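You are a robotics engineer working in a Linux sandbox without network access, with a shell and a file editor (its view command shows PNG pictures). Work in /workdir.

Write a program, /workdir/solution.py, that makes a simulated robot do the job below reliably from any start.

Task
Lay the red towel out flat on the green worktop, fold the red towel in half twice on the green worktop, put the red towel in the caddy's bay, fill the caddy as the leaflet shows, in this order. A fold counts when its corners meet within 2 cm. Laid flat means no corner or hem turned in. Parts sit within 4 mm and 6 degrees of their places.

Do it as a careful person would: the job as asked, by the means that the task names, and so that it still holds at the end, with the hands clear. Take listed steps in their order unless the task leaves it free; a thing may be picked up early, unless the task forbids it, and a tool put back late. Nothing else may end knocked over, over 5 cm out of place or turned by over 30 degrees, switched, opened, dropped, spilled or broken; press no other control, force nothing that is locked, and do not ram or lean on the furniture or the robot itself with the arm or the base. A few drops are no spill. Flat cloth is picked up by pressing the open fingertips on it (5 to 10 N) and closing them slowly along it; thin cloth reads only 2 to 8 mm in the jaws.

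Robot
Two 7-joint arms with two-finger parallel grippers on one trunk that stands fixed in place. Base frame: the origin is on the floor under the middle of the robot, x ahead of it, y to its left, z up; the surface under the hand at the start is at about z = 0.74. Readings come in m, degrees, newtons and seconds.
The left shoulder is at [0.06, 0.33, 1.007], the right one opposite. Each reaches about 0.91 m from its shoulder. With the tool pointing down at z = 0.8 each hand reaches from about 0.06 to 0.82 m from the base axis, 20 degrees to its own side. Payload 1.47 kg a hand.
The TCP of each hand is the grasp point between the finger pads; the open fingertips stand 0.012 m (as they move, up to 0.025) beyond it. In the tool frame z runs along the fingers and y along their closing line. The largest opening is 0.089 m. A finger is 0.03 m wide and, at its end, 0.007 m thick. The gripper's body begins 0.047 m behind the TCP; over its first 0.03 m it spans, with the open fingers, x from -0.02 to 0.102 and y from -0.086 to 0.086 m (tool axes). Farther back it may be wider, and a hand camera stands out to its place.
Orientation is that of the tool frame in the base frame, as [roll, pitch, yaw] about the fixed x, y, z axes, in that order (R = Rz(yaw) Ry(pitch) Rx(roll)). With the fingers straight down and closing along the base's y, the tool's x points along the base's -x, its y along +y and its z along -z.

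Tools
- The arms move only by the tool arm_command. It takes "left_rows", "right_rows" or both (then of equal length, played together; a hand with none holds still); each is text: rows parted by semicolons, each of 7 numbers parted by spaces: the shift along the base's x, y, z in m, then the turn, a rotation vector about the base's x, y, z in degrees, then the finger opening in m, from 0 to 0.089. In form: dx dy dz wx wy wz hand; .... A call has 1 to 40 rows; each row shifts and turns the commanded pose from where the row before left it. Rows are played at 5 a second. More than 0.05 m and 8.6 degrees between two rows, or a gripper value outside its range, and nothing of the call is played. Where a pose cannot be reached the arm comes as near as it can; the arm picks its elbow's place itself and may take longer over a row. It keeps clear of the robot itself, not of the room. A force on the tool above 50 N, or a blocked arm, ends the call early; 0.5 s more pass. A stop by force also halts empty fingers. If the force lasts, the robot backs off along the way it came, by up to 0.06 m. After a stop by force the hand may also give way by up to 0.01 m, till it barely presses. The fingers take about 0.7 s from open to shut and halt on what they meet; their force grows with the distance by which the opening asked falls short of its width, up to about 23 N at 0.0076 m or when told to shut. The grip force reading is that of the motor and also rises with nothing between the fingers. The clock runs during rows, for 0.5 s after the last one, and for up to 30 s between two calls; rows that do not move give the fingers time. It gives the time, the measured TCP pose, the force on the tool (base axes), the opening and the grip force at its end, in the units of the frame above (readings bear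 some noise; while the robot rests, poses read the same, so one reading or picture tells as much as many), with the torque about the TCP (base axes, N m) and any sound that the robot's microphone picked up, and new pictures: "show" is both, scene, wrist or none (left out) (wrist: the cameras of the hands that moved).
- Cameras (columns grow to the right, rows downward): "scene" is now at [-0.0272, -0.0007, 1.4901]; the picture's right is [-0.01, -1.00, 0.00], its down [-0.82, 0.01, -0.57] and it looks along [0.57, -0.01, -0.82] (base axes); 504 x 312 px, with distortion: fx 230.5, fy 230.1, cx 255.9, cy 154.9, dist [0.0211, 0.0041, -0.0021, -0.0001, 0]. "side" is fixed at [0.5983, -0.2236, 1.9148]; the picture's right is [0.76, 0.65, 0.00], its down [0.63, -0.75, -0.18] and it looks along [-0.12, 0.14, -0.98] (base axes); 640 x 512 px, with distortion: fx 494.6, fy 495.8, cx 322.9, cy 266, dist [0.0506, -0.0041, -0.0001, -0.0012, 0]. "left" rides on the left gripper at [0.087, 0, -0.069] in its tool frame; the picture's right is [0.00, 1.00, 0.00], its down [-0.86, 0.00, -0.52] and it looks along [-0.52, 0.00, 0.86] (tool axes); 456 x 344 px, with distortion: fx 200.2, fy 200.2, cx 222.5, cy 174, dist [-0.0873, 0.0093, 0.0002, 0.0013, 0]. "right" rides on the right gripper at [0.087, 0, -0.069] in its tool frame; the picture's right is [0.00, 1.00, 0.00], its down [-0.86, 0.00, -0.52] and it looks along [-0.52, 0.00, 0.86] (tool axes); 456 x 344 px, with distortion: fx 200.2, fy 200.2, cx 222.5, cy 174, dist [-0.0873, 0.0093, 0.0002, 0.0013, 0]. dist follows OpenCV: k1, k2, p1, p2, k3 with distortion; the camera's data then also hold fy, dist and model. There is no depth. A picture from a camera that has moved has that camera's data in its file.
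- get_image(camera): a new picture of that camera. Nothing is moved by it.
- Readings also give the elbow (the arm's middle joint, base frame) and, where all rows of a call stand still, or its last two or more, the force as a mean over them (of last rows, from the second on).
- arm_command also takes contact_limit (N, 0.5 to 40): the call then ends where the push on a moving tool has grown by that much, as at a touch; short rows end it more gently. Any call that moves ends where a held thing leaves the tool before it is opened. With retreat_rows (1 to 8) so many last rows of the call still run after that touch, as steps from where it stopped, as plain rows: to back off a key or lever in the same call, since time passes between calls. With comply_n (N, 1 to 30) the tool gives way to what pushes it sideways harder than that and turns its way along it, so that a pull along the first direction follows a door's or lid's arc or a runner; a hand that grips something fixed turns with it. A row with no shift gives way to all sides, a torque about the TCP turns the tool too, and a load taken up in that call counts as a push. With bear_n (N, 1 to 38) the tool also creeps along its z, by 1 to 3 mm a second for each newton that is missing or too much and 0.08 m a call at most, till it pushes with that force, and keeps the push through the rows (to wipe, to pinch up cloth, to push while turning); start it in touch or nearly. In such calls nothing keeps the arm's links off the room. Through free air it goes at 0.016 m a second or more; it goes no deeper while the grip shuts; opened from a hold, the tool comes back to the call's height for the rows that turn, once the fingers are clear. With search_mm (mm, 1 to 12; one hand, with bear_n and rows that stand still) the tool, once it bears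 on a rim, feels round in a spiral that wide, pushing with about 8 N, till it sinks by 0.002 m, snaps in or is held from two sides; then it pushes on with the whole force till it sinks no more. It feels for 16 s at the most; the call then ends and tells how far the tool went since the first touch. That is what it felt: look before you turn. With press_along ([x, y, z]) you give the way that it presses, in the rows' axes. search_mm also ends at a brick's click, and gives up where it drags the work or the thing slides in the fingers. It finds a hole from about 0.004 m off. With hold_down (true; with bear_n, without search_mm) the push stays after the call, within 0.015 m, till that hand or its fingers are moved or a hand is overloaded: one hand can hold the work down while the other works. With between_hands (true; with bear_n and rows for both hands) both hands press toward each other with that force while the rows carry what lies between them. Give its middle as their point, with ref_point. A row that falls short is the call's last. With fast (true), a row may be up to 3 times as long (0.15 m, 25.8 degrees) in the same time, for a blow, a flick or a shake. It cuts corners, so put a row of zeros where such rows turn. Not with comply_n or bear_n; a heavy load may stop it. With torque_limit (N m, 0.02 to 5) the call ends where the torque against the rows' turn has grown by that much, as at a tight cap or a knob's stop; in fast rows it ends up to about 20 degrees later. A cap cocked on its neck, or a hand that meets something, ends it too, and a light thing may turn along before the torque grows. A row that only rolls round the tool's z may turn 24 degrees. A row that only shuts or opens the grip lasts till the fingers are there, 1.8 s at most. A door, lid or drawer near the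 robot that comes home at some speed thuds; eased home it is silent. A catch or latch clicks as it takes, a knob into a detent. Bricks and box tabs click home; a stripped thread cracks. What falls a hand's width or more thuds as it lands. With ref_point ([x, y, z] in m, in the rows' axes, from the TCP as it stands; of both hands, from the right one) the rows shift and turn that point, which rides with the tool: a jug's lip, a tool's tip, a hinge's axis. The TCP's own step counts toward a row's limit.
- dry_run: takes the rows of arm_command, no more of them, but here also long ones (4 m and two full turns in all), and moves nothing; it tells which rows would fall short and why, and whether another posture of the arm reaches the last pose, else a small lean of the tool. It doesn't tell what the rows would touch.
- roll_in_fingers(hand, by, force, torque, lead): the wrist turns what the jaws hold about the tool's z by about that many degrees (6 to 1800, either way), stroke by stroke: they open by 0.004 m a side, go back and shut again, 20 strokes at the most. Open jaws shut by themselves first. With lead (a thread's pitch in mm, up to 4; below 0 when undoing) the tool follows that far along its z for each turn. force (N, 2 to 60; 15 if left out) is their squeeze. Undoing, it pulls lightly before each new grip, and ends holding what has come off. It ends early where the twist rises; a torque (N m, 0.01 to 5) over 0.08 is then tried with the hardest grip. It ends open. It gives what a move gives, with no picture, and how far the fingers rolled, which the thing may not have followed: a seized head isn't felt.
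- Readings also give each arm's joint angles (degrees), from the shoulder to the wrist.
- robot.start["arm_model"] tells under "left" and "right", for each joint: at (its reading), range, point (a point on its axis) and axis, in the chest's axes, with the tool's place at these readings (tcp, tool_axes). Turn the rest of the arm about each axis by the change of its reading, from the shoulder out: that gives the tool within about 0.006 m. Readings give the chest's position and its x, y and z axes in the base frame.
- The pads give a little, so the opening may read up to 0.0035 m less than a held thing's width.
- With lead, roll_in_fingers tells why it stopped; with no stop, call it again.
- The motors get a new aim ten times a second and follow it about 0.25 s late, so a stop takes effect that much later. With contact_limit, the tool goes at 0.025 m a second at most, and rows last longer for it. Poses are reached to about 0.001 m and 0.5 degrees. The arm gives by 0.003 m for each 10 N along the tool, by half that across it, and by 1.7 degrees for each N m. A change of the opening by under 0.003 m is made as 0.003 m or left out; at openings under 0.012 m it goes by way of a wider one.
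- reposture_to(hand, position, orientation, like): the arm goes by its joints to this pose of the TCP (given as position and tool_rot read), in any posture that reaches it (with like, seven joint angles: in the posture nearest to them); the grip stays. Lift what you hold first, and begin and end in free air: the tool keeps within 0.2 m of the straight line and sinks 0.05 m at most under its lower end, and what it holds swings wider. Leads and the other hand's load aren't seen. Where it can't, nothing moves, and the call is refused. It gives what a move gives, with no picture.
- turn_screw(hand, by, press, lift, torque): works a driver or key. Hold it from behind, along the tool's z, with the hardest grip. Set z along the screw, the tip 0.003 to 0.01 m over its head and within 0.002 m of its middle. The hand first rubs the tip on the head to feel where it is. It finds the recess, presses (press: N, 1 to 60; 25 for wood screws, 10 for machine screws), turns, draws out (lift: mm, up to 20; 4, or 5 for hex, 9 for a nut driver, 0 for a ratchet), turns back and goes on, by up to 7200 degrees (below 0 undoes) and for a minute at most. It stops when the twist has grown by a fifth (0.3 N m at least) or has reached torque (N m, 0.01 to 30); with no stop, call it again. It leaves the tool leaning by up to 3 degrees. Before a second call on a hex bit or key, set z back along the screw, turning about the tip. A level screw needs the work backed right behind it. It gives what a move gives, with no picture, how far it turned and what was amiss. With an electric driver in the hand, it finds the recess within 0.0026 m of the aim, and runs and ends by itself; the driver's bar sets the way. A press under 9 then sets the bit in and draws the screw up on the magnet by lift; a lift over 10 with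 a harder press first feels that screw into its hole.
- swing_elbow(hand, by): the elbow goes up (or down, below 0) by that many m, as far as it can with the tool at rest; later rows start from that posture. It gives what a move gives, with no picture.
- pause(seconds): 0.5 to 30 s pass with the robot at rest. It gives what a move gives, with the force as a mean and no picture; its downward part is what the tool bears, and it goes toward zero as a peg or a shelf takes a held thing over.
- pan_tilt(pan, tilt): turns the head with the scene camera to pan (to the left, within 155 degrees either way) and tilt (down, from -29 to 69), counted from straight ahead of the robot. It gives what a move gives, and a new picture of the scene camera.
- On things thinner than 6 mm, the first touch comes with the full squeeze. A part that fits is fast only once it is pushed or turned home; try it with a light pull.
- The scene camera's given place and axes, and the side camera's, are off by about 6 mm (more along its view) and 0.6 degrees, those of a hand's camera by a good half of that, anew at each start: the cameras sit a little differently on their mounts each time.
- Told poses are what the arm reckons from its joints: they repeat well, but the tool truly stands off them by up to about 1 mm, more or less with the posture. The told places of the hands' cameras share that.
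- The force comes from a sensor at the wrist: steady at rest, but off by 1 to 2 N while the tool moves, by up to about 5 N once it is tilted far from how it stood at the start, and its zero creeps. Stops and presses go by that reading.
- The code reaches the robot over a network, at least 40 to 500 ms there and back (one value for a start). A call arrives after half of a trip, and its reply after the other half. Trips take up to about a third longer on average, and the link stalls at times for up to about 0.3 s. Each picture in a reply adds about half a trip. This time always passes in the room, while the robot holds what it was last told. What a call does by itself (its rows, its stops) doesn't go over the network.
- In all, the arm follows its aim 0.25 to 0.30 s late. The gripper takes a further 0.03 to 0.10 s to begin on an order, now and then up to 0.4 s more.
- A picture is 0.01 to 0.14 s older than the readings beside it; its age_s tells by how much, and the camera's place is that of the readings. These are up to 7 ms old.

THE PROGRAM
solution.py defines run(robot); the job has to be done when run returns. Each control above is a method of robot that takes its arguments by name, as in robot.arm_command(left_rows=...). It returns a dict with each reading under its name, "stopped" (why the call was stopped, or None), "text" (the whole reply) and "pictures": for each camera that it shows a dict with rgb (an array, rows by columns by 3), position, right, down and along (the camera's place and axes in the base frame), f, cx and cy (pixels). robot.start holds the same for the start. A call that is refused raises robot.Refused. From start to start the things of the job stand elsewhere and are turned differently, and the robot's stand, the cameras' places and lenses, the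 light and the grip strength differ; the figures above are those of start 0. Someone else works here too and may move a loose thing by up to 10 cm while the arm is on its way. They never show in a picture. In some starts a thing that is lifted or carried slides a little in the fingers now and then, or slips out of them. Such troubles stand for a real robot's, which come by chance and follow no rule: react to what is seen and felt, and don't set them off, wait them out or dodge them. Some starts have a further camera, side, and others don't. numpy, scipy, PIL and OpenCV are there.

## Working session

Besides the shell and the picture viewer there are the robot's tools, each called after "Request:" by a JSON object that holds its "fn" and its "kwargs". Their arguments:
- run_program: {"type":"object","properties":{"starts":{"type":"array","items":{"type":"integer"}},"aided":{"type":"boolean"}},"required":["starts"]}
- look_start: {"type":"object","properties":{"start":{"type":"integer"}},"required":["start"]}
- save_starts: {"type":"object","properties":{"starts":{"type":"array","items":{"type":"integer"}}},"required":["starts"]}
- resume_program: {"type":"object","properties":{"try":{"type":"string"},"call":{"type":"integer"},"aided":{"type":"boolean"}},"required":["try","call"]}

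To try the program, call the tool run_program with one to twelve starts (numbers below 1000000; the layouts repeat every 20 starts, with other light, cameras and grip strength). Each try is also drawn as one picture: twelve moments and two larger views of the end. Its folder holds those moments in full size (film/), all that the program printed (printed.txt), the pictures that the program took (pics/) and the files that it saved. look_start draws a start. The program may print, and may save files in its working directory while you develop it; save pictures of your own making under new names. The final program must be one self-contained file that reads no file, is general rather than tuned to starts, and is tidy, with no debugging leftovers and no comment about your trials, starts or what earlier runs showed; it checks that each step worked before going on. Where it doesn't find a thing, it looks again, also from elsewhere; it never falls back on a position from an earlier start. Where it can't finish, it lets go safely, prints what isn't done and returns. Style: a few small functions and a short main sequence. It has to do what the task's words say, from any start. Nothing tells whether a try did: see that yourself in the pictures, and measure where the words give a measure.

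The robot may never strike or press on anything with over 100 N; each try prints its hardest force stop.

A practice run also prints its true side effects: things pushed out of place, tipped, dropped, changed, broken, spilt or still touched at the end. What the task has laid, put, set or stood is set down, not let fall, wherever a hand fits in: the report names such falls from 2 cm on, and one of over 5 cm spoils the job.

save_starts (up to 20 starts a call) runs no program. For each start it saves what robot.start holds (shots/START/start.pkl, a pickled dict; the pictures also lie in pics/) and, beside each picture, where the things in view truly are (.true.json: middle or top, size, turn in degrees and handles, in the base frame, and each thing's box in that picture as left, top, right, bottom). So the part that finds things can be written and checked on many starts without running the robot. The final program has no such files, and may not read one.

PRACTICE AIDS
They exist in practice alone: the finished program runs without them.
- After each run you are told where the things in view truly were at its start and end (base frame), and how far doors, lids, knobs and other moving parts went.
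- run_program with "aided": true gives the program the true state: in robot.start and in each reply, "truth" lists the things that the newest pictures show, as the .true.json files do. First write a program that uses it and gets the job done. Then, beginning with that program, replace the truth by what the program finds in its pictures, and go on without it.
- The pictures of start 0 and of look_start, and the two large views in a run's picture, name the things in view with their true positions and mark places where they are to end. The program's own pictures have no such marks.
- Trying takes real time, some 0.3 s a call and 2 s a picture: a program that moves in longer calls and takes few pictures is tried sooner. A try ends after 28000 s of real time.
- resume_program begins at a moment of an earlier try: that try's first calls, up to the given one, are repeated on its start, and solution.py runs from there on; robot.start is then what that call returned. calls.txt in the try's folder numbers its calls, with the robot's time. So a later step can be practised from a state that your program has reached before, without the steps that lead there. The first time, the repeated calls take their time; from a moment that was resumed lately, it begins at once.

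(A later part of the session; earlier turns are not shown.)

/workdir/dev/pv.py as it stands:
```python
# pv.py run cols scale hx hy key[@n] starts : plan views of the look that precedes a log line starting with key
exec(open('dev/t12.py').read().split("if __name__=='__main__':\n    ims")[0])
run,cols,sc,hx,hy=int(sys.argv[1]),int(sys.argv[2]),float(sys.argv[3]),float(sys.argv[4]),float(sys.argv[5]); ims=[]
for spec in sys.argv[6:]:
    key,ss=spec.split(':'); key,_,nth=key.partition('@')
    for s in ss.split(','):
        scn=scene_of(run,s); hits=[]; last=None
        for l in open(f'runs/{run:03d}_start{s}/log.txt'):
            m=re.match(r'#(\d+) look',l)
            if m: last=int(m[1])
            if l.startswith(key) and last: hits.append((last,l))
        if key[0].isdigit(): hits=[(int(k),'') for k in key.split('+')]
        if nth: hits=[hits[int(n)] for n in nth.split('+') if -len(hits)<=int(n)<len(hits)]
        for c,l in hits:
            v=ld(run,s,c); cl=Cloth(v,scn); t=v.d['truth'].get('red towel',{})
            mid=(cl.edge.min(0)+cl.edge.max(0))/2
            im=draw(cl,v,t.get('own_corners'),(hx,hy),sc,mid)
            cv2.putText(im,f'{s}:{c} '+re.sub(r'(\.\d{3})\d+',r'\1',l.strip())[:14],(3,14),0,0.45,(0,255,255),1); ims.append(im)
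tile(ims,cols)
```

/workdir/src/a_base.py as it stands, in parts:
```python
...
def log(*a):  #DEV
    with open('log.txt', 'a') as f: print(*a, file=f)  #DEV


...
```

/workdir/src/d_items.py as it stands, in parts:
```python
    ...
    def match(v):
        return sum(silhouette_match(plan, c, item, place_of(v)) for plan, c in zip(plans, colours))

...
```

Request:
{"fn": "run_program", "kwargs": {"starts": [20,21,23,24,25,26,28,29,30,32,34,35], "aided": true}}

```text
start 20: the program ran to its end; ended at 287 s after 94 calls; force stops 0; side effects: none; picture: runs/031_start20/film.png
truly, at the start (base frame, m): red towel middle [0.486, 0.391, 0.755], its own corners [[0.424, 0.437, 0.741], [0.395, 0.29, 0.742], [0.565, 0.272, 0.741], [0.647, 0.469, 0.741]], 37% lying open; green worktop top [0.56, 0.0, 0.74], turned 90.0 degrees; caddy's bay top [0.453, -0.216, 0.746], turned -96.0 degrees; barbecue caddy middle [0.45, -0.25, 0.757], turned -96.0 degrees; ketchup bottle middle [0.454, -0.467, 0.818], turned -83.0 degrees; mustard bottle middle [0.458, -0.546, 0.818], turned -80.0 degrees; salt pot middle [0.379, -0.552, 0.781], turned 153.0 degrees; pepper pot middle [0.361, -0.473, 0.781], turned -17.0 degrees; leaflet middle [0.729, -0.312, 0.873], turned -90.0 degrees
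truly, at the end (base frame, m): red towel middle [0.473, 0.161, 0.745], its own corners [[0.515, 0.046, 0.741], [0.531, 0.047, 0.746], [0.53, 0.05, 0.744], [0.544, 0.063, 0.743]], 26% lying open; green worktop top [0.56, 0.0, 0.74], turned 90.0 degrees; caddy's bay top [0.453, -0.216, 0.746], turned -96.0 degrees; barbecue caddy middle [0.45, -0.25, 0.757], turned -96.0 degrees; ketchup bottle middle [0.454, -0.467, 0.818], turned -83.0 degrees; mustard bottle middle [0.458, -0.546, 0.818], turned -80.0 degrees; salt pot middle [0.379, -0.552, 0.781], turned 153.0 degrees; pepper pot middle [0.361, -0.473, 0.781], turned -17.0 degrees

start 21: the program ran to its end; ended at 307 s after 112 calls; force stops 0; side effects: none; picture: runs/031_start21/film.png
truly, at the start (base frame, m): red towel middle [0.628, 0.329, 0.759], its own corners [[0.579, 0.387, 0.741], [0.555, 0.257, 0.746], [0.681, 0.203, 0.741], [0.742, 0.36, 0.741]], 29% lying open; green worktop top [0.66, -0.05, 0.74], turned 90.0 degrees; caddy's bay top [0.537, -0.288, 0.746], turned -91.0 degrees; barbecue caddy middle [0.537, -0.322, 0.757], turned -91.0 degrees; ketchup bottle middle [0.461, -0.665, 0.818], turned 3.0 degrees; mustard bottle middle [0.409, -0.532, 0.818], turned -59.0 degrees; salt pot middle [0.645, -0.568, 0.781], turned 0.0 degrees; pepper pot middle [0.558, -0.551, 0.781], turned 126.0 degrees
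truly, at the end (base frame, m): red towel middle [0.545, 0.333, 0.741], its own corners [[0.717, 0.536, 0.741], [0.421, 0.565, 0.741], [0.374, 0.129, 0.741], [0.654, 0.119, 0.741]], 100% lying open; green worktop top [0.66, -0.05, 0.74], turned 90.0 degrees; caddy's bay top [0.537, -0.288, 0.746], turned -91.0 degrees; barbecue caddy middle [0.537, -0.322, 0.757], turned -91.0 degrees; ketchup bottle middle [0.461, -0.665, 0.818], turned 3.0 degrees; mustard bottle middle [0.409, -0.532, 0.818], turned -59.0 degrees; salt pot middle [0.645, -0.568, 0.781], turned 0.0 degrees; pepper pot middle [0.558, -0.551, 0.781], turned 126.0 degrees; leaflet middle [0.824, -0.397, 0.873], turned -88.0 degrees
the towel did not come to lie flat

start 23: the program ran to its end; ended at 257 s after 93 calls; force stops 0; side effects: none; picture: runs/031_start23/film.png
truly, at the start (base frame, m): red towel middle [0.557, 0.456, 0.757], its own corners [[0.528, 0.534, 0.741], [0.451, 0.417, 0.741], [0.555, 0.312, 0.741], [0.725, 0.423, 0.741]], 34% lying open; green worktop top [0.56, 0.0, 0.74], turned 90.0 degrees; caddy's bay top [0.465, -0.241, 0.746], turned -87.0 degrees; barbecue caddy middle [0.466, -0.275, 0.757], turned -87.0 degrees; ketchup bottle middle [0.433, -0.594, 0.818], turned 78.0 degrees; mustard bottle middle [0.336, -0.513, 0.818], turned -176.0 degrees; salt pot middle [0.457, -0.49, 0.781], turned -4.0 degrees; pepper pot middle [0.558, -0.584, 0.781], turned 102.0 degrees; leaflet middle [0.729, -0.355, 0.873], turned -89.0 degrees
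truly, at the end (base frame, m): red towel middle [0.482, 0.116, 0.744], its own corners [[0.572, 0.026, 0.741], [0.54, 0.009, 0.742], [0.535, 0.001, 0.741], [0.541, 0.007, 0.744]], 28% lying open; green worktop top [0.56, 0.0, 0.74], turned 90.0 degrees; caddy's bay top [0.465, -0.241, 0.746], turned -87.0 degrees; barbecue caddy middle [0.466, -0.275, 0.757], turned -87.0 degrees; ketchup bottle middle [0.433, -0.594, 0.818], turned 78.0 degrees; mustard bottle middle [0.336, -0.513, 0.818], turned -176.0 degrees; salt pot middle [0.457, -0.49, 0.781], turned -4.0 degrees; pepper pot middle [0.558, -0.584, 0.781], turned 102.0 degrees

start 24: the program ran to its end; ended at 204 s after 80 calls; force stops 0; side effects: none; picture: runs/031_start24/film.png
truly, at the start (base frame, m): red towel middle [0.388, 0.388, 0.757], its own corners [[0.362, 0.458, 0.741], [0.262, 0.346, 0.741], [0.398, 0.252, 0.741], [0.566, 0.396, 0.741]], 37% lying open; green worktop top [0.46, 0.0, 0.74], turned 90.0 degrees; caddy's bay top [0.352, -0.199, 0.746], turned -82.0 degrees; barbecue caddy middle [0.357, -0.233, 0.757], turned -82.0 degrees; ketchup bottle middle [0.325, -0.621, 0.818], turned 20.0 degrees; mustard bottle middle [0.445, -0.474, 0.818], turned 52.0 degrees; salt pot middle [0.445, -0.58, 0.781], turned 120.0 degrees; pepper pot middle [0.325, -0.516, 0.781], turned -9.0 degrees; leaflet middle [0.634, -0.34, 0.873], turned -90.0 degrees
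truly, at the end (base frame, m): red towel middle [0.368, 0.149, 0.745], its own corners [[0.444, 0.053, 0.741], [0.391, 0.036, 0.745], [0.399, 0.029, 0.747], [0.405, 0.027, 0.751]], 29% lying open; green worktop top [0.46, 0.0, 0.74], turned 90.0 degrees; caddy's bay top [0.352, -0.199, 0.746], turned -82.0 degrees; barbecue caddy middle [0.357, -0.233, 0.757], turned -82.0 degrees; ketchup bottle middle [0.325, -0.621, 0.818], turned 20.0 degrees; mustard bottle middle [0.445, -0.474, 0.818], turned 52.0 degrees; salt pot middle [0.445, -0.58, 0.781], turned 120.0 degrees; pepper pot middle [0.325, -0.516, 0.781], turned -9.0 degrees

start 25: the program ran to its end; ended at 290 s after 103 calls; force stops 0; side effects: none; picture: runs/031_start25/film.png
truly, at the start (base frame, m): red towel middle [0.605, 0.319, 0.757], its own corners [[0.588, 0.396, 0.741], [0.486, 0.282, 0.742], [0.6, 0.181, 0.741], [0.759, 0.323, 0.741]], 33% lying open; green worktop top [0.61, -0.05, 0.74], turned 90.0 degrees; caddy's bay top [0.512, -0.293, 0.746], turned -91.0 degrees; barbecue caddy middle [0.511, -0.327, 0.757], turned -91.0 degrees; ketchup bottle middle [0.63, -0.543, 0.818], turned -96.0 degrees; mustard bottle middle [0.473, -0.615, 0.818], turned 59.0 degrees; salt pot middle [0.565, -0.631, 0.781], turned 80.0 degrees; pepper pot middle [0.539, -0.517, 0.781], turned 92.0 degrees
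truly, at the end (base frame, m): red towel middle [0.446, 0.079, 0.744], its own corners [[0.505, -0.032, 0.741], [0.469, -0.037, 0.743], [0.466, -0.044, 0.741], [0.488, -0.038, 0.743]], 28% lying open; green worktop top [0.61, -0.05, 0.74], turned 90.0 degrees; caddy's bay top [0.512, -0.293, 0.746], turned -91.0 degrees; barbecue caddy middle [0.511, -0.327, 0.757], turned -91.0 degrees; ketchup bottle middle [0.63, -0.543, 0.818], turned -96.0 degrees; mustard bottle middle [0.473, -0.615, 0.818], turned 59.0 degrees; salt pot middle [0.565, -0.631, 0.781], turned 80.0 degrees; pepper pot middle [0.539, -0.517, 0.781], turned 92.0 degrees

start 26: the program ran to its end; ended at 261 s after 95 calls; force stops 0; side effects: none; picture: runs/031_start26/film.png
truly, at the start (base frame, m): red towel middle [0.547, 0.381, 0.757], its own corners [[0.506, 0.434, 0.741], [0.43, 0.304, 0.741], [0.553, 0.224, 0.741], [0.695, 0.439, 0.741]], 35% lying open; green worktop top [0.56, -0.05, 0.74], turned 90.0 degrees; caddy's bay top [0.463, -0.212, 0.746], turned -89.0 degrees; barbecue caddy middle [0.463, -0.246, 0.757], turned -89.0 degrees; ketchup bottle middle [0.455, -0.509, 0.818], turned 122.0 degrees; mustard bottle middle [0.391, -0.653, 0.818], turned -141.0 degrees; salt pot middle [0.473, -0.661, 0.781], turned -30.0 degrees; pepper pot middle [0.572, -0.514, 0.781], turned 95.0 degrees
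truly, at the end (base frame, m): red towel middle [0.452, 0.116, 0.744], its own corners [[0.472, -0.001, 0.741], [0.492, -0.003, 0.754], [0.506, 0.005, 0.742], [0.508, 0.007, 0.741]], 27% lying open; green worktop top [0.56, -0.05, 0.74], turned 90.0 degrees; caddy's bay top [0.463, -0.212, 0.746], turned -89.0 degrees; barbecue caddy middle [0.463, -0.246, 0.757], turned -89.0 degrees; ketchup bottle middle [0.455, -0.509, 0.818], turned 122.0 degrees; mustard bottle middle [0.391, -0.653, 0.818], turned -141.0 degrees; salt pot middle [0.473, -0.661, 0.781], turned -30.0 degrees; pepper pot middle [0.572, -0.514, 0.781], turned 95.0 degrees

start 28: the program ran to its end; ended at 246 s after 92 calls; force stops 0; side effects: none; picture: runs/031_start28/film.png
truly, at the start (base frame, m): red towel middle [0.552, 0.279, 0.759], its own corners [[0.498, 0.333, 0.741], [0.463, 0.2, 0.741], [0.589, 0.159, 0.741], [0.71, 0.315, 0.741]], 30% lying open; green worktop top [0.61, -0.1, 0.74], turned 90.0 degrees; caddy's bay top [0.525, -0.334, 0.746], turned -180.0 degrees; barbecue caddy middle [0.491, -0.335, 0.757], turned -180.0 degrees; ketchup bottle middle [0.471, -0.525, 0.818], turned -9.0 degrees; mustard bottle middle [0.595, -0.568, 0.818], turned 14.0 degrees; salt pot middle [0.638, -0.655, 0.781], turned 160.0 degrees; pepper pot middle [0.428, -0.629, 0.781], turned 45.0 degrees; leaflet middle [0.783, -0.49, 0.873], turned -90.0 degrees
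truly, at the end (base frame, m): red towel middle [0.494, 0.037, 0.744], its own corners [[0.511, -0.079, 0.741], [0.535, -0.084, 0.745], [0.535, -0.079, 0.744], [0.559, -0.067, 0.741]], 28% lying open; green worktop top [0.61, -0.1, 0.74], turned 90.0 degrees; caddy's bay top [0.525, -0.334, 0.746], turned -180.0 degrees; barbecue caddy middle [0.491, -0.335, 0.757], turned -180.0 degrees; ketchup bottle middle [0.471, -0.525, 0.818], turned -9.0 degrees; mustard bottle middle [0.595, -0.568, 0.818], turned 14.0 degrees; salt pot middle [0.638, -0.655, 0.781], turned 160.0 degrees; pepper pot middle [0.428, -0.629, 0.781], turned 45.0 degrees

start 29: the program ran to its end; ended at 256 s after 104 calls; force stops 0; side effects: none; picture: runs/031_start29/film.png
truly, at the start (base frame, m): red towel middle [0.417, 0.258, 0.759], its own corners [[0.351, 0.309, 0.741], [0.337, 0.15, 0.741], [0.509, 0.174, 0.741], [0.535, 0.375, 0.741]], 32% lying open; green worktop top [0.46, -0.1, 0.74], turned 90.0 degrees; caddy's bay top [0.346, -0.265, 0.746], turned -87.0 degrees; barbecue caddy middle [0.347, -0.299, 0.757], turned -87.0 degrees; ketchup bottle middle [0.308, -0.537, 0.818], turned 100.0 degrees; mustard bottle middle [0.375, -0.609, 0.818], turned 76.0 degrees; salt pot middle [0.482, -0.538, 0.781], turned 148.0 degrees; pepper pot middle [0.326, -0.692, 0.781], turned 61.0 degrees
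truly, at the end (base frame, m): red towel middle [0.447, 0.14, 0.741], its own corners [[0.305, -0.081, 0.741], [0.597, -0.076, 0.741], [0.589, 0.357, 0.741], [0.295, 0.355, 0.741]], 99% lying open; green worktop top [0.46, -0.1, 0.74], turned 90.0 degrees; caddy's bay top [0.346, -0.265, 0.746], turned -87.0 degrees; barbecue caddy middle [0.347, -0.299, 0.757], turned -87.0 degrees; ketchup bottle middle [0.308, -0.537, 0.818], turned 100.0 degrees; mustard bottle middle [0.375, -0.609, 0.818], turned 76.0 degrees; salt pot middle [0.482, -0.538, 0.781], turned 148.0 degrees; pepper pot middle [0.326, -0.692, 0.781], turned 61.0 degrees; leaflet middle [0.634, -0.44, 0.873], turned -90.0 degrees
the left hand did not get to its place

start 30: the program ran to its end; ended at 249 s after 97 calls; force stops 0; side effects: none; picture: runs/031_start30/film.png
truly, at the start (base frame, m): red towel middle [0.553, 0.316, 0.758], its own corners [[0.49, 0.349, 0.741], [0.478, 0.201, 0.742], [0.646, 0.228, 0.741], [0.682, 0.421, 0.741]], 33% lying open; green worktop top [0.61, -0.1, 0.74], turned 90.0 degrees; caddy's bay top [0.501, -0.291, 0.746], turned -94.0 degrees; barbecue caddy middle [0.498, -0.325, 0.757], turned -94.0 degrees; ketchup bottle middle [0.406, -0.661, 0.818], turned 102.0 degrees; mustard bottle middle [0.494, -0.584, 0.818], turned -156.0 degrees; salt pot middle [0.634, -0.575, 0.781], turned -107.0 degrees; pepper pot middle [0.655, -0.66, 0.781], turned -117.0 degrees; leaflet middle [0.768, -0.32, 0.873], turned -92.0 degrees
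truly, at the end (base frame, m): red towel middle [0.487, 0.171, 0.745], its own corners [[0.506, 0.051, 0.741], [0.518, 0.046, 0.745], [0.536, 0.056, 0.746], [0.535, 0.063, 0.741]], 27% lying open; green worktop top [0.61, -0.1, 0.74], turned 90.0 degrees; caddy's bay top [0.501, -0.291, 0.746], turned -94.0 degrees; barbecue caddy middle [0.498, -0.325, 0.757], turned -94.0 degrees; ketchup bottle middle [0.406, -0.661, 0.818], turned 102.0 degrees; mustard bottle middle [0.494, -0.584, 0.818], turned -156.0 degrees; salt pot middle [0.634, -0.575, 0.781], turned -107.0 degrees; pepper pot middle [0.655, -0.66, 0.781], turned -117.0 degrees

start 32: the program ran to its end; ended at 232 s after 91 calls; force stops 0; side effects: none; picture: runs/031_start32/film.png
truly, at the start (base frame, m): red towel middle [0.523, 0.395, 0.756], its own corners [[0.462, 0.449, 0.741], [0.446, 0.302, 0.741], [0.613, 0.292, 0.741], [0.666, 0.489, 0.741]], 34% lying open; green worktop top [0.56, 0.05, 0.74], turned 90.0 degrees; caddy's bay top [0.456, -0.18, 0.746], turned -93.0 degrees; barbecue caddy middle [0.454, -0.214, 0.757], turned -93.0 degrees; ketchup bottle middle [0.444, -0.554, 0.818], turned -80.0 degrees; mustard bottle middle [0.433, -0.45, 0.818], turned 172.0 degrees; salt pot middle [0.536, -0.424, 0.781], turned -120.0 degrees; pepper pot middle [0.327, -0.501, 0.781], turned -82.0 degrees; leaflet middle [0.73, -0.274, 0.873], turned -90.0 degrees
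truly, at the end (base frame, m): red towel middle [0.49, 0.204, 0.744], its own corners [[0.504, 0.083, 0.741], [0.522, 0.083, 0.744], [0.522, 0.085, 0.743], [0.548, 0.096, 0.741]], 28% lying open; green worktop top [0.56, 0.05, 0.74], turned 90.0 degrees; caddy's bay top [0.456, -0.18, 0.746], turned -93.0 degrees; barbecue caddy middle [0.454, -0.214, 0.757], turned -93.0 degrees; ketchup bottle middle [0.444, -0.554, 0.818], turned -80.0 degrees; mustard bottle middle [0.433, -0.45, 0.818], turned 172.0 degrees; salt pot middle [0.536, -0.424, 0.781], turned -120.0 degrees; pepper pot middle [0.327, -0.501, 0.781], turned -82.0 degrees

start 34: the program ran to its end; ended at 229 s after 90 calls; force stops 0; side effects: none; picture: runs/031_start34/film.png
truly, at the start (base frame, m): red towel middle [0.505, 0.402, 0.757], its own corners [[0.456, 0.449, 0.741], [0.416, 0.357, 0.75], [0.579, 0.285, 0.741], [0.656, 0.476, 0.741]], 33% lying open; green worktop top [0.51, -0.05, 0.74], turned 90.0 degrees; caddy's bay top [0.404, -0.221, 0.746], turned -102.0 degrees; barbecue caddy middle [0.397, -0.254, 0.757], turned -102.0 degrees; ketchup bottle middle [0.288, -0.48, 0.818], turned -152.0 degrees; mustard bottle middle [0.402, -0.519, 0.818], turned -57.0 degrees; salt pot middle [0.321, -0.585, 0.781], turned -44.0 degrees; pepper pot middle [0.436, -0.624, 0.781], turned 158.0 degrees
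truly, at the end (base frame, m): red towel middle [0.454, 0.138, 0.744], its own corners [[0.518, 0.027, 0.741], [0.488, 0.025, 0.741], [0.478, 0.021, 0.741], [0.498, 0.017, 0.742]], 28% lying open; green worktop top [0.51, -0.05, 0.74], turned 90.0 degrees; caddy's bay top [0.404, -0.221, 0.746], turned -102.0 degrees; barbecue caddy middle [0.397, -0.254, 0.757], turned -102.0 degrees; ketchup bottle middle [0.288, -0.48, 0.818], turned -152.0 degrees; mustard bottle middle [0.402, -0.519, 0.818], turned -57.0 degrees; salt pot middle [0.321, -0.585, 0.781], turned -44.0 degrees; pepper pot middle [0.436, -0.624, 0.781], turned 158.0 degrees

start 35: the program ran to its end; ended at 272 s after 102 calls; force stops 0; side effects: none; picture: runs/031_start35/film.png
truly, at the start (base frame, m): red towel middle [0.66, 0.312, 0.757], its own corners [[0.624, 0.392, 0.741], [0.568, 0.256, 0.742], [0.686, 0.185, 0.741], [0.804, 0.343, 0.741]], 31% lying open; green worktop top [0.66, -0.1, 0.74], turned 90.0 degrees; caddy's bay top [0.542, -0.27, 0.746], turned -91.0 degrees; barbecue caddy middle [0.541, -0.304, 0.757], turned -91.0 degrees; ketchup bottle middle [0.502, -0.676, 0.818], turned -179.0 degrees; mustard bottle middle [0.548, -0.514, 0.818], turned -57.0 degrees; salt pot middle [0.648, -0.497, 0.781], turned -50.0 degrees; pepper pot middle [0.47, -0.562, 0.781], turned 12.0 degrees; leaflet middle [0.823, -0.41, 0.873], turned -89.0 degrees
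truly, at the end (base frame, m): red towel middle [0.486, 0.064, 0.745], its own corners [[0.54, -0.047, 0.749], [0.536, -0.045, 0.741], [0.508, -0.056, 0.744], [0.521, -0.055, 0.749]], 27% lying open; green worktop top [0.66, -0.1, 0.74], turned 90.0 degrees; caddy's bay top [0.542, -0.27, 0.746], turned -91.0 degrees; barbecue caddy middle [0.541, -0.304, 0.757], turned -91.0 degrees; ketchup bottle middle [0.502, -0.676, 0.818], turned -179.0 degrees; mustard bottle middle [0.548, -0.514, 0.818], turned -57.0 degrees; salt pot middle [0.648, -0.497, 0.781], turned -50.0 degrees; pepper pot middle [0.47, -0.562, 0.781], turned 12.0 degrees
```

```bash
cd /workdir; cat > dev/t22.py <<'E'
import sys,re,numpy as np,glob
run=int(sys.argv[1])
for s in sys.argv[2:]:
    L=open(f'runs/{run:03d}_start{s}/log.txt').read().split('\n'); 
    i=[k for k,l in enumerate(L) if l.startswith('doubled')]
    if not i: continue
    c=np.array(eval(re.search(r'(\[\[.*\]\])',L[i[0]-1])[1]))*1.
    o=np.argsort(c[:,0]); near,far=o[:2],o[2:]
    # top layer = the half that lay on the left (lay toward +y puts the right half on top?) told by height
    flat=np.array(eval(re.search(r'(\[\[.*\]\])',[l for l in L[:i[0]-1] if ' look ' in l][-1])[1]))
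    top=lambda p:p[np.argmin(flat[p,1])]; bot=lambda p:p[np.argmax(flat[p,1])]
    order=[top(near),bot(near),bot(far),top(far)]
    rows=[l for l in L[i[0]:] if re.match(r'#\d+ t=',l) and ' L [' in l and ' R [' in l]
    r=np.array(re.search(r' R \[([^\]]*)\]',rows[1])[1].split(),float)*1000
    u=c[order[3]]-c[order[0]]; u=u[:2]/np.linalg.norm(u[:2]); v=np.array([-u[1],u[0]])
    off=lambda a,b:round(float((r[:2]-(c[a,:2]+c[b,:2])/2)@u),1)
    print('==',s,'order',''.join(map(str,order)),'F1 bottom-top near',np.round([(c[order[1]]-c[order[0]])[:2]@w for w in (u,v)]),'far',np.round([(c[order[2]]-c[order[3]])[:2]@w for w in (u,v)]),'pinch off outer',off(order[0],order[3]),'inner',off(order[1],order[2]),'w',[re.findall(r'w(0\.\d+)',l) for l in L[i[0]:] if re.match(r'#\d+ t=',l) and re.search(r'w0\.0[01]',l) and ' L [' in l and ' R [' in l and re.search(r', [4-9]\.\d\]',l)][:3])
    for k,l in enumerate(L[i[0]:]):
        m=re.search(r'(snap|look \w+) (\[\[.*\]\])',l)
        if m:
            c=np.array(eval(m[2]))[order]; d=np.linalg.norm(c[:,None]-c,axis=-1); q=c-np.round(c.mean(0)).astype(int)*[1,1,0]-[0,0,740]
            tag=L[i[0]+k+1][:14] if m[1]!='snap' else 'snap'
            print(f'  {tag:14s} x{q[:,0].tolist()} y{q[:,1].tolist()} z{q[:,2].tolist()} max',int(d.max()))
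        elif l.startswith('FAILED'): print(l[:60])
E
python3 dev/t22.py 31 20 23 24 25 26 28 30 32 34 35; for s in 20 21 23 24 25 26 28 29 30 32 34 35; do echo $s $(grep -E '^(flat|laid)' runs/031_start$s/log.txt | cut -c1-9 | tr '\n' ' ') draws $(grep -c ^draw runs/031_start$s/log.txt); done
```

```text
== 20 order 0321 F1 bottom-top near [-4.  5.] far [-5.  3.] pinch off outer -5.4 inner -0.8 w [['0.0036', '0.0104']]
  snap           x[-11, -11, 7, 13] y[-7, 11, 0, -4] z[36, 20, 41, 42] max 35
  stack 0.075    x[-14, 15, -1, 0] y[-6, 12, -1, -3] z[1, 1, 5, 7] max 34
  stack iron     x[-14, 15, 0, 1] y[-7, 11, -1, -3] z[1, 1, 5, 7] max 34
  stack pull     x[-15, 14, 0, 1] y[-6, 11, -1, -3] z[1, 1, 6, 7] max 33
  stack push     x[-15, 14, 0, 1] y[-6, 11, -2, -5] z[1, 3, 4, 6] max 33
== 23 order 2103 F1 bottom-top near [7. 6.] far [5. 5.] pinch off outer -0.2 inner -6.3 w [['0.0036', '0.0112'], ['0.004', '0.004']]
  snap           x[-5, -3, -5, 14] y[-9, -2, 17, -5] z[38, 38, 8, 41] max 43
  stack 0.065    x[-13, -7, 25, -4] y[-10, -2, 16, -3] z[1, 2, 1, 3] max 46
  stack iron     x[-13, -7, 25, -4] y[-10, -2, 16, -3] z[1, 2, 1, 3] max 46
  stack pull     x[-12, -8, 25, -7] y[-9, -2, 14, -4] z[1, 2, 1, 4] max 43
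  stack push     x[-12, -7, 25, -6] y[-10, -2, 15, -4] z[1, 2, 1, 4] max 44
== 24 order 2103 F1 bottom-top near [23.  5.] far [22. 16.] pinch off outer 0.4 inner -21.7 w [['0.0081', '0.0043'], ['0.004', '0.0043']]
  snap           x[-7, -7, 19, -5] y[-13, -10, 29, -7] z[41, 52, 1, 36] max 69
  stack 0.075    x[-13, -23, 39, -3] y[-10, -5, 25, -8] z[3, 3, 1, 2] max 68
  stack pull     x[-12, -22, 41, -6] y[-9, -3, 23, -9] z[3, 3, 1, 3] max 68
  stack mid      x[-12, -22, 42, -7] y[-6, 1, 14, -8] z[2, 3, 1, 4] max 65
  stack push     x[-11, -19, 34, -5] y[-7, 0, 17, -9] z[7, 5, 1, 11] max 55
== 25 order 2103 F1 bottom-top near [9. 3.] far [12.  6.] pinch off outer 0.2 inner -10.2 w [['0.0043', '0.0052']]
  snap           x[-5, -5, 4, 7] y[-12, 2, 9, 0] z[54, 51, 20, 40] max 40
  stack 0.088    x[-16, -13, 23, 7] y[-10, -2, 11, 3] z[1, 3, 1, 4] max 44
  stack pull     x[-16, -14, 23, 7] y[-9, -2, 10, 2] z[1, 3, 1, 4] max 43
  stack mid      x[-18, -14, 23, 7] y[-7, 0, 5, 0] z[1, 3, 1, 4] max 42
  stack push     x[-16, -13, 23, 6] y[-6, 1, 6, 0] z[1, 3, 1, 3] max 40
== 26 order 0321 F1 bottom-top near [-3.  2.] far [-1.  3.] pinch off outer -1.9 inner -0.1 w [['0.0056', '0.0119']]
  snap           x[-8, -5, 3, 11] y[-5, 7, 4, -8] z[38, 21, 20, 40] max 29
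  stack 0.065    x[-25, 10, 15, -1] y[-8, 7, 5, -6] z[1, 1, 2, 6] max 42
  stack pull     x[-25, 10, 15, -1] y[-7, 7, 5, -6] z[1, 1, 2, 6] max 41
  stack mid      x[-25, 11, 16, -2] y[-3, 5, 2, -5] z[1, 1, 3, 5] max 41
  stack push     x[-22, 14, 12, -2] y[-3, 5, 3, -5] z[1, 1, 2, 14] max 36
== 28 order 0321 F1 bottom-top near [-7.  6.] far [-7.  1.] pinch off outer -3.3 inner 3.4 w [['0.004', '0.0036']]
  snap           x[-6, -12, 8, 10] y[-2, 14, -4, -9] z[41, 7, 37, 38] max 44
  stack 0.075    x[-27, 26, -1, 1] y[-8, 16, -2, -6] z[2, 1, 3, 5] max 58
  stack mid      x[-27, 28, -1, 0] y[-3, 11, -2, -6] z[2, 1, 2, 4] max 56
  stack iron     x[-27, 28, -1, 0] y[-3, 11, -2, -7] z[2, 1, 2, 4] max 56
  stack push     x[-24, 24, 0, 0] y[-2, 10, -2, -7] z[1, 1, 4, 5] max 49
== 30 order 0321 F1 bottom-top near [-4.  6.] far [-4.  5.] pinch off outer -0.1 inner 3.9 w [['0.0036', '0.0108'], ['0.004', '0.004']]
  snap           x[-7, -10, 5, 12] y[-8, 14, 4, -8] z[37, 20, 22, 42] max 38
  stack 0.065    x[-17, 9, 13, -3] y[-7, 12, 4, -7] z[1, 1, 4, 6] max 32
  stack mid      x[-17, 10, 12, -5] y[-4, 11, 2, -7] z[1, 1, 4, 5] max 30
  stack iron     x[-18, 11, 13, -5] y[-4, 10, 1, -7] z[1, 1, 5, 5] max 32
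  stack push     x[-18, 11, 12, -6] y[-3, 9, 2, -8] z[1, 1, 6, 5] max 31
== 32 order 0321 F1 bottom-top near [-5.  7.] far [-4.  4.] pinch off outer -0.6 inner 3.9 w [['0.0036', '0.0036'], ['0.0036', '0.0036']]
  snap           x[-10, -15, 10, 16] y[-9, 15, -2, -6] z[38, 6, 41, 45] max 54
  stack 0.075    x[-20, 27, -4, -2] y[-9, 17, -3, -5] z[1, 1, 2, 4] max 53
  stack push     x[-18, 23, -3, -1] y[-8, 15, -3, -4] z[1, 1, 3, 5] max 47
  stack iron     x[-19, 25, -3, -1] y[-8, 15, -3, -4] z[1, 1, 3, 4] max 49
  stack mid      x[-20, 24, -2, -2] y[-4, 9, -2, -4] z[1, 1, 3, 4] max 45
== 34 order 2103 F1 bottom-top near [3. 4.] far [3. 4.] pinch off outer -3.7 inner -7.1 w [['0.004', '0.0076']]
  snap           x[-3, -4, 5, 1] y[-6, 0, 10, -3] z[55, 48, 19, 39] max 40
  stack 0.088    x[-18, -9, 23, 5] y[-6, 1, 9, -3] z[1, 1, 1, 1] max 43
  stack push     x[-17, -8, 21, 5] y[-6, 0, 10, -4] z[1, 1, 1, 2] max 41
  stack iron     x[-18, -9, 21, 5] y[-6, 1, 10, -4] z[1, 1, 1, 1] max 42
  stack mid      x[-18, -8, 22, 2] y[-1, 3, 5, -5] z[1, 1, 1, 2] max 40
== 35 order 2103 F1 bottom-top near [7. 4.] far [13.  9.] pinch off outer 1.3 inner -8.8 w [['0.0036', '0.004'], ['0.004', '0.004']]
  snap           x[-4, -6, 3, 7] y[-10, 7, 9, -4] z[44, 20, 19, 37] max 32
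  stack 0.065    x[-19, 7, 13, -3] y[-10, 7, 7, -4] z[4, 1, 3, 9] max 36
  stack push     x[-19, 8, 13, -3] y[-9, 7, 6, -4] z[5, 1, 6, 9] max 35
  stack iron     x[-18, 9, 13, -5] y[-10, 7, 6, -5] z[4, 1, 5, 8] max 34
  stack mid      x[-18, 10, 14, -5] y[-5, 6, 4, -4] z[4, 1, 9, 9] max 33
20 flat 4.7 laid flat 6.5 draws 4
21 flat 10.6 flat 10.6 flat 9.4 flat 10.1 flat 9.4 flat 10.1 flat 9.6 draws 16
23 flat 21.6 flat 3.3 laid flat 7.0 draws 4
24 flat 4.5 laid flat 6.6 draws 2
25 flat 32.7 flat 3.1 laid flat 6.7 draws 6
26 flat 4.1 laid flat 5.0 draws 4
28 flat 5.2 laid flat 2.4 draws 4
29 draws 11
30 flat 3.5 laid flat 6.5 draws 4
32 flat 6.0 laid flat 4.7 draws 4
34 flat 4.3 laid flat 6.0 draws 4
35 flat 29.3 flat 4.2 laid flat 5.7 draws 6
```

```bash
cd /workdir
cp src/g_towel.py dev/g_towel_031.py; python3 dev/pv.py 31 8 0.37 0.28 0.32 draw@1+2+3+4+5+6+14+15:21 draw@1+2+3+4+5+6+9+10:29; tail -6 runs/031_start29/log.txt | cut -c1-380; grep ^flat runs/031_start21/log.txt | head -3
```

```text
#100 t=251.2 (1.0) L [ 0.579 -0.054  1.09 ] [-61  10  -8] F[0.1, 0.3, 0.6] w0.0889 j[175 -51 -93  63 -58  92   0]  left hand out of reach, approached as far as the arm can: row 1 (row 1: joint 1 at its end (1 is at the shoulder); short by 0.025 
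FAILED the left hand did not get to its place
#101 t=252.2 swing left [ 0.234 -0.032  0.181] [ 0.234 -0.032  0.181] None
#102 t=254.0 (1.8) L [ 0.579 -0.054  1.091] [-61  10  -8] F[0.3, 0.1, 0.4] w0.055 j[175 -51 -93  63 -58  92   0] R [ 0.35  -0.238  0.871] [0 0 0] F[-0.3, 0.1, 0.0] w0.055 j[  0 -26  18 158  10  48   9] 
#103 t=255.1 swing left [ 0.234 -0.032  0.181] [ 0.234 -0.032  0.181] None
#104 t=256.0 (0.9) L [ 0.578 -0.053  1.094] [-61  10  -8] F[0.1, 0.1, 0.3] w0.055 j[175 -51 -93  63 -58  93   0] R [ 0.349 -0.239  0.887] [0 0 0] F[-0.3, 0.1, 0.3] w0.055 j[  0 -28  17 156  10  51   9]  left hand out of reach, approached as far as the arm can: row 1 (row 1: joint 1 at its end (1 is at the shoulder); short by 0.03 m
flat 10.6 [0.296 0.439]
flat 10.6 [0.295 0.439]
flat 9.4 [0.296 0.439]
```

View /workdir/view/a.png

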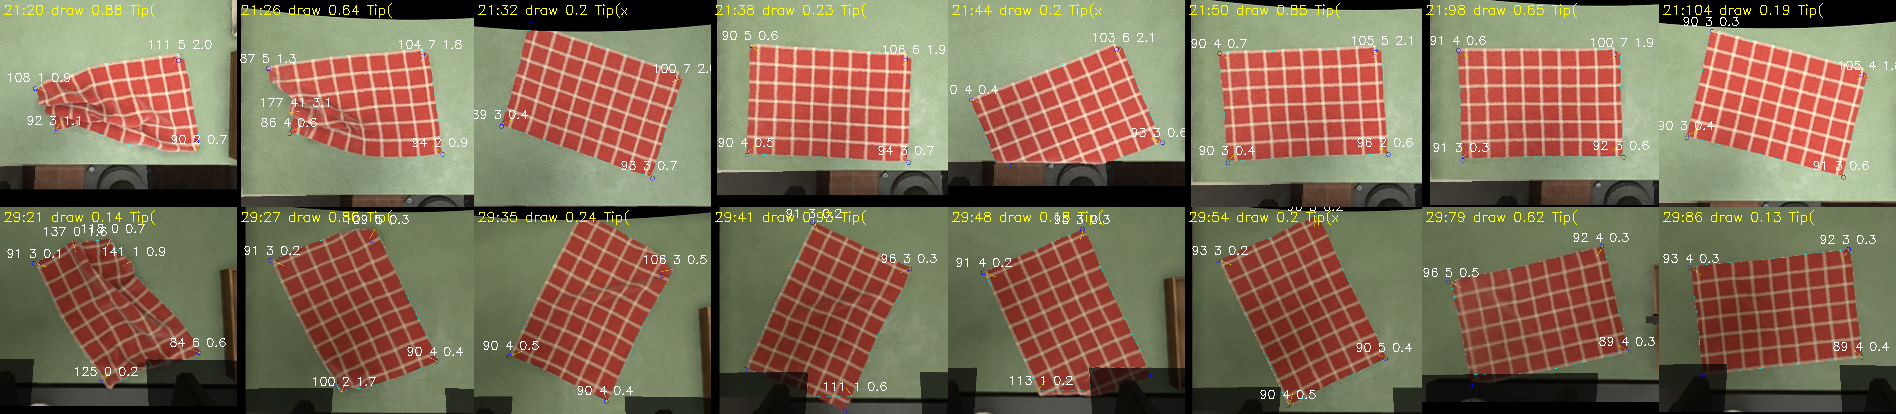

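```bash
cd /workdir; ls; wc -l src/*; cat src/a_base.py
```

```text
__pycache__
dev
pics
runs
shots
solution.py
src
start0
view
  182 src/a_base.py
  118 src/b_view.py
   75 src/c_room.py
  120 src/d_items.py
  109 src/e_scene.py
  104 src/f_cloth.py
  230 src/g_towel.py
  165 src/h_fill.py
 1103 total
"""Lay a towel flat, fold it twice, stow it in the caddy's bay and fill the caddy's holes.

A hand's pose is the array [x, y, z, heading, lean x, lean y, opening]: the heading is the
bearing from the TCP to the hand's camera, the lean is how far the fingers point off the vertical.
"""
import os, pickle, time  #DEV
from collections import namedtuple
from itertools import chain

import cv2
import numpy as np
from scipy import ndimage, optimize
from scipy.spatial.transform import Rotation

LEFT, RIGHT = "left", "right"
SHOULDER = {LEFT: np.array([0.06, 0.33, 1.007]), RIGHT: np.array([0.06, -0.33, 1.007])}
OPEN = 0.089
TABLE = 0.74
UP = np.array([0.0, 0.0, 1.0])
np.set_printoptions(precision=3, suppress=True, linewidth=200)  #DEV
def log(*a):  #DEV
    with open('log.txt', 'a') as f: print(*a, file=f)  #DEV


class Failed(Exception):
    """A step did not work out."""


# ---------------------------------------------------------------- geometry

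def unit(degrees):
    return np.array([np.cos(np.radians(degrees)), np.sin(np.radians(degrees))])


def bearing(vector):
    return np.degrees(np.arctan2(vector[1], vector[0]))


def wrap(degrees, period=360.0):
    return (degrees + period / 2) % period - period / 2


def length(vector):
    return np.linalg.norm(vector, axis=-1)


def turned(points, degrees):
    return np.asarray(points) @ np.array([unit(degrees), unit(degrees + 90)])


def pose(xy, z, heading, opening, lean=(0, 0)):
    return np.array([xy[0], xy[1], z, heading, lean[0], lean[1], opening], float)


def changed(old, shift=(0, 0, 0), z=None, heading=None, lean=None, opening=None):
    new = old.copy()
    new[:len(shift)] += shift
    for index, value in ((2, z), (3, heading), (slice(4, 6), lean), (6, opening)):
        if value is not None:
            new[index] = value
    return new


def attitude(p):
    return Rotation.from_rotvec([p[5], -p[4], 0], degrees=True) * Rotation.from_euler("xz", [180, p[3]], degrees=True)


def azimuth(hand, xy):
    return bearing(np.asarray(xy)[:2] - SHOULDER[hand][:2])


def wrist(hand, p):
    """Where a pose puts the wrist, counted from the shoulder."""
    outward = np.append(unit(azimuth(hand, p)), 0)
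    along = attitude(p).apply(UP)
    across = outward - along * (outward @ along)
    return p[:3] - 0.247 * along - 0.076 * across / length(across) - SHOULDER[hand]


def wrist_out(hand, p):
    return wrist(hand, p)[:2] @ unit(azimuth(hand, p))


def reachable(hand, p):
    """Whether the wrist is within reach and off the shoulder's vertical."""
    return wrist_out(hand, p) > 0.12 and 0.16 < length(wrist(hand, p)) < 0.635


def in_reach(hand, p, toward=None):
    """The pose, leant as little as makes it reachable: along a bearing, or else to or from the shoulder."""
    way = unit(azimuth(hand, p) if toward is None else toward)
    leant = (changed(p, lean=p[4:6] + extra * way) for extra in sorted(range(-60, 61), key=abs))
    return next((q for q in leant if reachable(hand, q)), p)


def turnable(hand, xy, heading):
    """The heading nearest to the wanted one that the wrist's last joint allows at this place."""
    return azimuth(hand, xy) + np.clip(wrap(heading - azimuth(hand, xy)), -165, 165)


# ---------------------------------------------------------------- arms

class Arms:
    """Moves the hands through poses and takes their pictures."""

    def __init__(self, robot):
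        self.robot = robot
        self.state = robot.start
        self.opening = {LEFT: OPEN, RIGHT: OPEN}
        self.camera_shift = {LEFT: np.zeros(3), RIGHT: np.zeros(3)}
        self.n = 0; self.things = {}  #DEV
        for h in self.opening:  #DEV
            self.opening[h] = 0.0 if self.state[h + '_finger_force'] > 8 or self.state[h + '_grip_width'] < 0.009 else min(OPEN, self.state[h + '_grip_width'])  #DEV

    def at(self, hand):
        turn = Rotation.from_euler("xyz", self.state[hand + "_tool_rot"], degrees=True)
        along = turn.apply([0, 0, 1])
        lean = unit(bearing(along)) * np.degrees(np.arccos(np.clip(-along[2], -1, 1)))
        heading = bearing((Rotation.from_rotvec([-lean[1], lean[0], 0], degrees=True) * turn).apply([1, 0, 0]))
        place = self.state[hand + "_position"]
        wound = azimuth(hand, place) + self.state[hand + "_joint angles"][6] * (1 if hand == LEFT else -1)
        return pose(place, place[2], wound + wrap(heading - wound), self.opening[hand], lean)

    def width(self, hand):
        return self.state[hand + "_grip_width"]

    def move(self, paths, step=0.045, rest=0, **options):
        """Go through each hand's list of poses, leg by leg together; tells whether the hands fell short."""
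        paths = {hand: np.vstack([self.at(hand), path]) for hand, path in paths.items()}
        rows = {hand: [] for hand in paths}
        for leg in range(len(next(iter(paths.values()))) - 1):
            spans = [path[leg + 1] - path[leg] for path in paths.values()]
            count = max(max(length(s[:3]) / step, (abs(s[3]) + length(s[4:6])) / 8, 1) for s in spans)
            for hand, path in paths.items():
                poses = np.linspace(path[leg], path[leg + 1], int(np.ceil(count)) + 1)
                rows[hand] += [[*(b[:3] - a[:3]), *(attitude(b) * attitude(a).inv()).as_rotvec(degrees=True), b[6]]
                               for a, b in zip(poses, poses[1:])]
        self.play({hand: r + [[0] * 6 + r[-1][6:]] * rest for hand, r in rows.items()}, **options)
        return bool(self.state["stopped"]) or any(length(self.at(hand)[:3] - path[-1, :3]) > 0.012 for hand, path in paths.items())

    def play(self, rows, **options):
        """Play rows in calls that each turn the hands by a limited angle, since the elbows swing along."""
        rows = {hand: np.array(r, float) for hand, r in rows.items()}
        while len(next(iter(rows.values()))):
            count = min(40, *(np.sum(np.cumsum(abs(r[:, 5])) < 95) for r in rows.values()))
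            for hand in rows:
                self.mind_elbow(hand)
            texts = {hand + "_rows": ";".join(" ".join(f"{v:.5f}" for v in row) for row in r[:count]) for hand, r in rows.items()}
            t0 = self.state['time_s']  #DEV
            self.state = self.robot.arm_command(**texts, **options)
            self.opening.update({hand: r[:count][-1, 6] for hand, r in rows.items()})
            self.n += 1; s = self.state  #DEV
            short = [l[:130] for l in s['text'].split('\n') if 'out of reach' in l or 'sound' in l or 'clear of' in l or 'first touch' in l]  #DEV
            log(f"#{self.n} t={s['time_s']:.1f} ({s['time_s']-t0:.1f})", *[f"{h[0].upper()} {self.at(h)[:3]} {self.at(h)[3:6].round().astype(int)} F{s[h+'_force']} w{s[h+'_grip_width']} j{np.round(s[h+'_joint angles']).astype(int)}" for h in rows], (s['stopped'] or '')[:110], *short)  #DEV
            for t in s.get('truth') or []:  #DEV
                if t['name'] == 'red towel' and getattr(self, 'trace', 0): log('   T', np.round(np.array(t['own_corners']) * 1000).astype(int).tolist())  #DEV
            if self.state["stopped"]:
                return
            rows = {hand: r[count:] for hand, r in rows.items()}

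    def mind_elbow(self, hand):
        """Raise an elbow that has swung aside, where it might meet a wall."""
        reach = wrist(hand, self.at(hand))
        elbow = self.state[hand + "_elbow"] - SHOULDER[hand]
        aside = elbow[:2] @ unit(bearing(reach) + 90)
        if abs(aside) > 0.02 + 0.35 * length(np.cross(elbow, reach)) / length(reach):
            self.state = self.robot.swing_elbow(hand=hand, by=0.3)
            self.n += 1; log(f"#{self.n} t={self.state['time_s']:.1f} swing", hand, elbow, self.state[hand + '_elbow'] - SHOULDER[hand], self.state['stopped'])  #DEV

    def unwind(self, hand, p):
        """Go by the joints to a pose, with the elbow up and the wrist in the middle of its range."""
        swing = azimuth(hand, p) * (-1 if hand == LEFT else 1)
        self.state = self.robot.reposture_to(hand=hand, position=list(p[:3]), like=[swing, -30, 0, 135, 0, 60, swing],
                                             orientation=list(attitude(p).as_euler("xyz", degrees=True)))
        self.n += 1; log(f"#{self.n} t={self.state['time_s']:.1f} reposture", hand, self.state[hand + '_joint angles'], self.state['stopped'])  #DEV

    def look(self, hand):
        reply = self.robot.get_image(camera=hand)
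        self.n += 1; self.things.update({t['name']: t for t in reply.get('truth') or []})  #DEV
        pickle.dump({'pic': reply['pictures'][hand], 'truth': dict(self.things), 'at': self.at(hand), 'hand': hand, 'shift': self.camera_shift[hand], 'width': self.width(hand)}, open(f'p{self.n:03d}.pkl', 'wb'))  #DEV
        t = self.things.get('red towel'); log(f'#{self.n} look', hand, *([np.round(np.array(t['own_corners']) * 1000).astype(int).tolist(), t['lies_open']] if t else []))  #DEV
        return View(reply["pictures"][hand], self.camera_shift[hand], self.width(hand))
```

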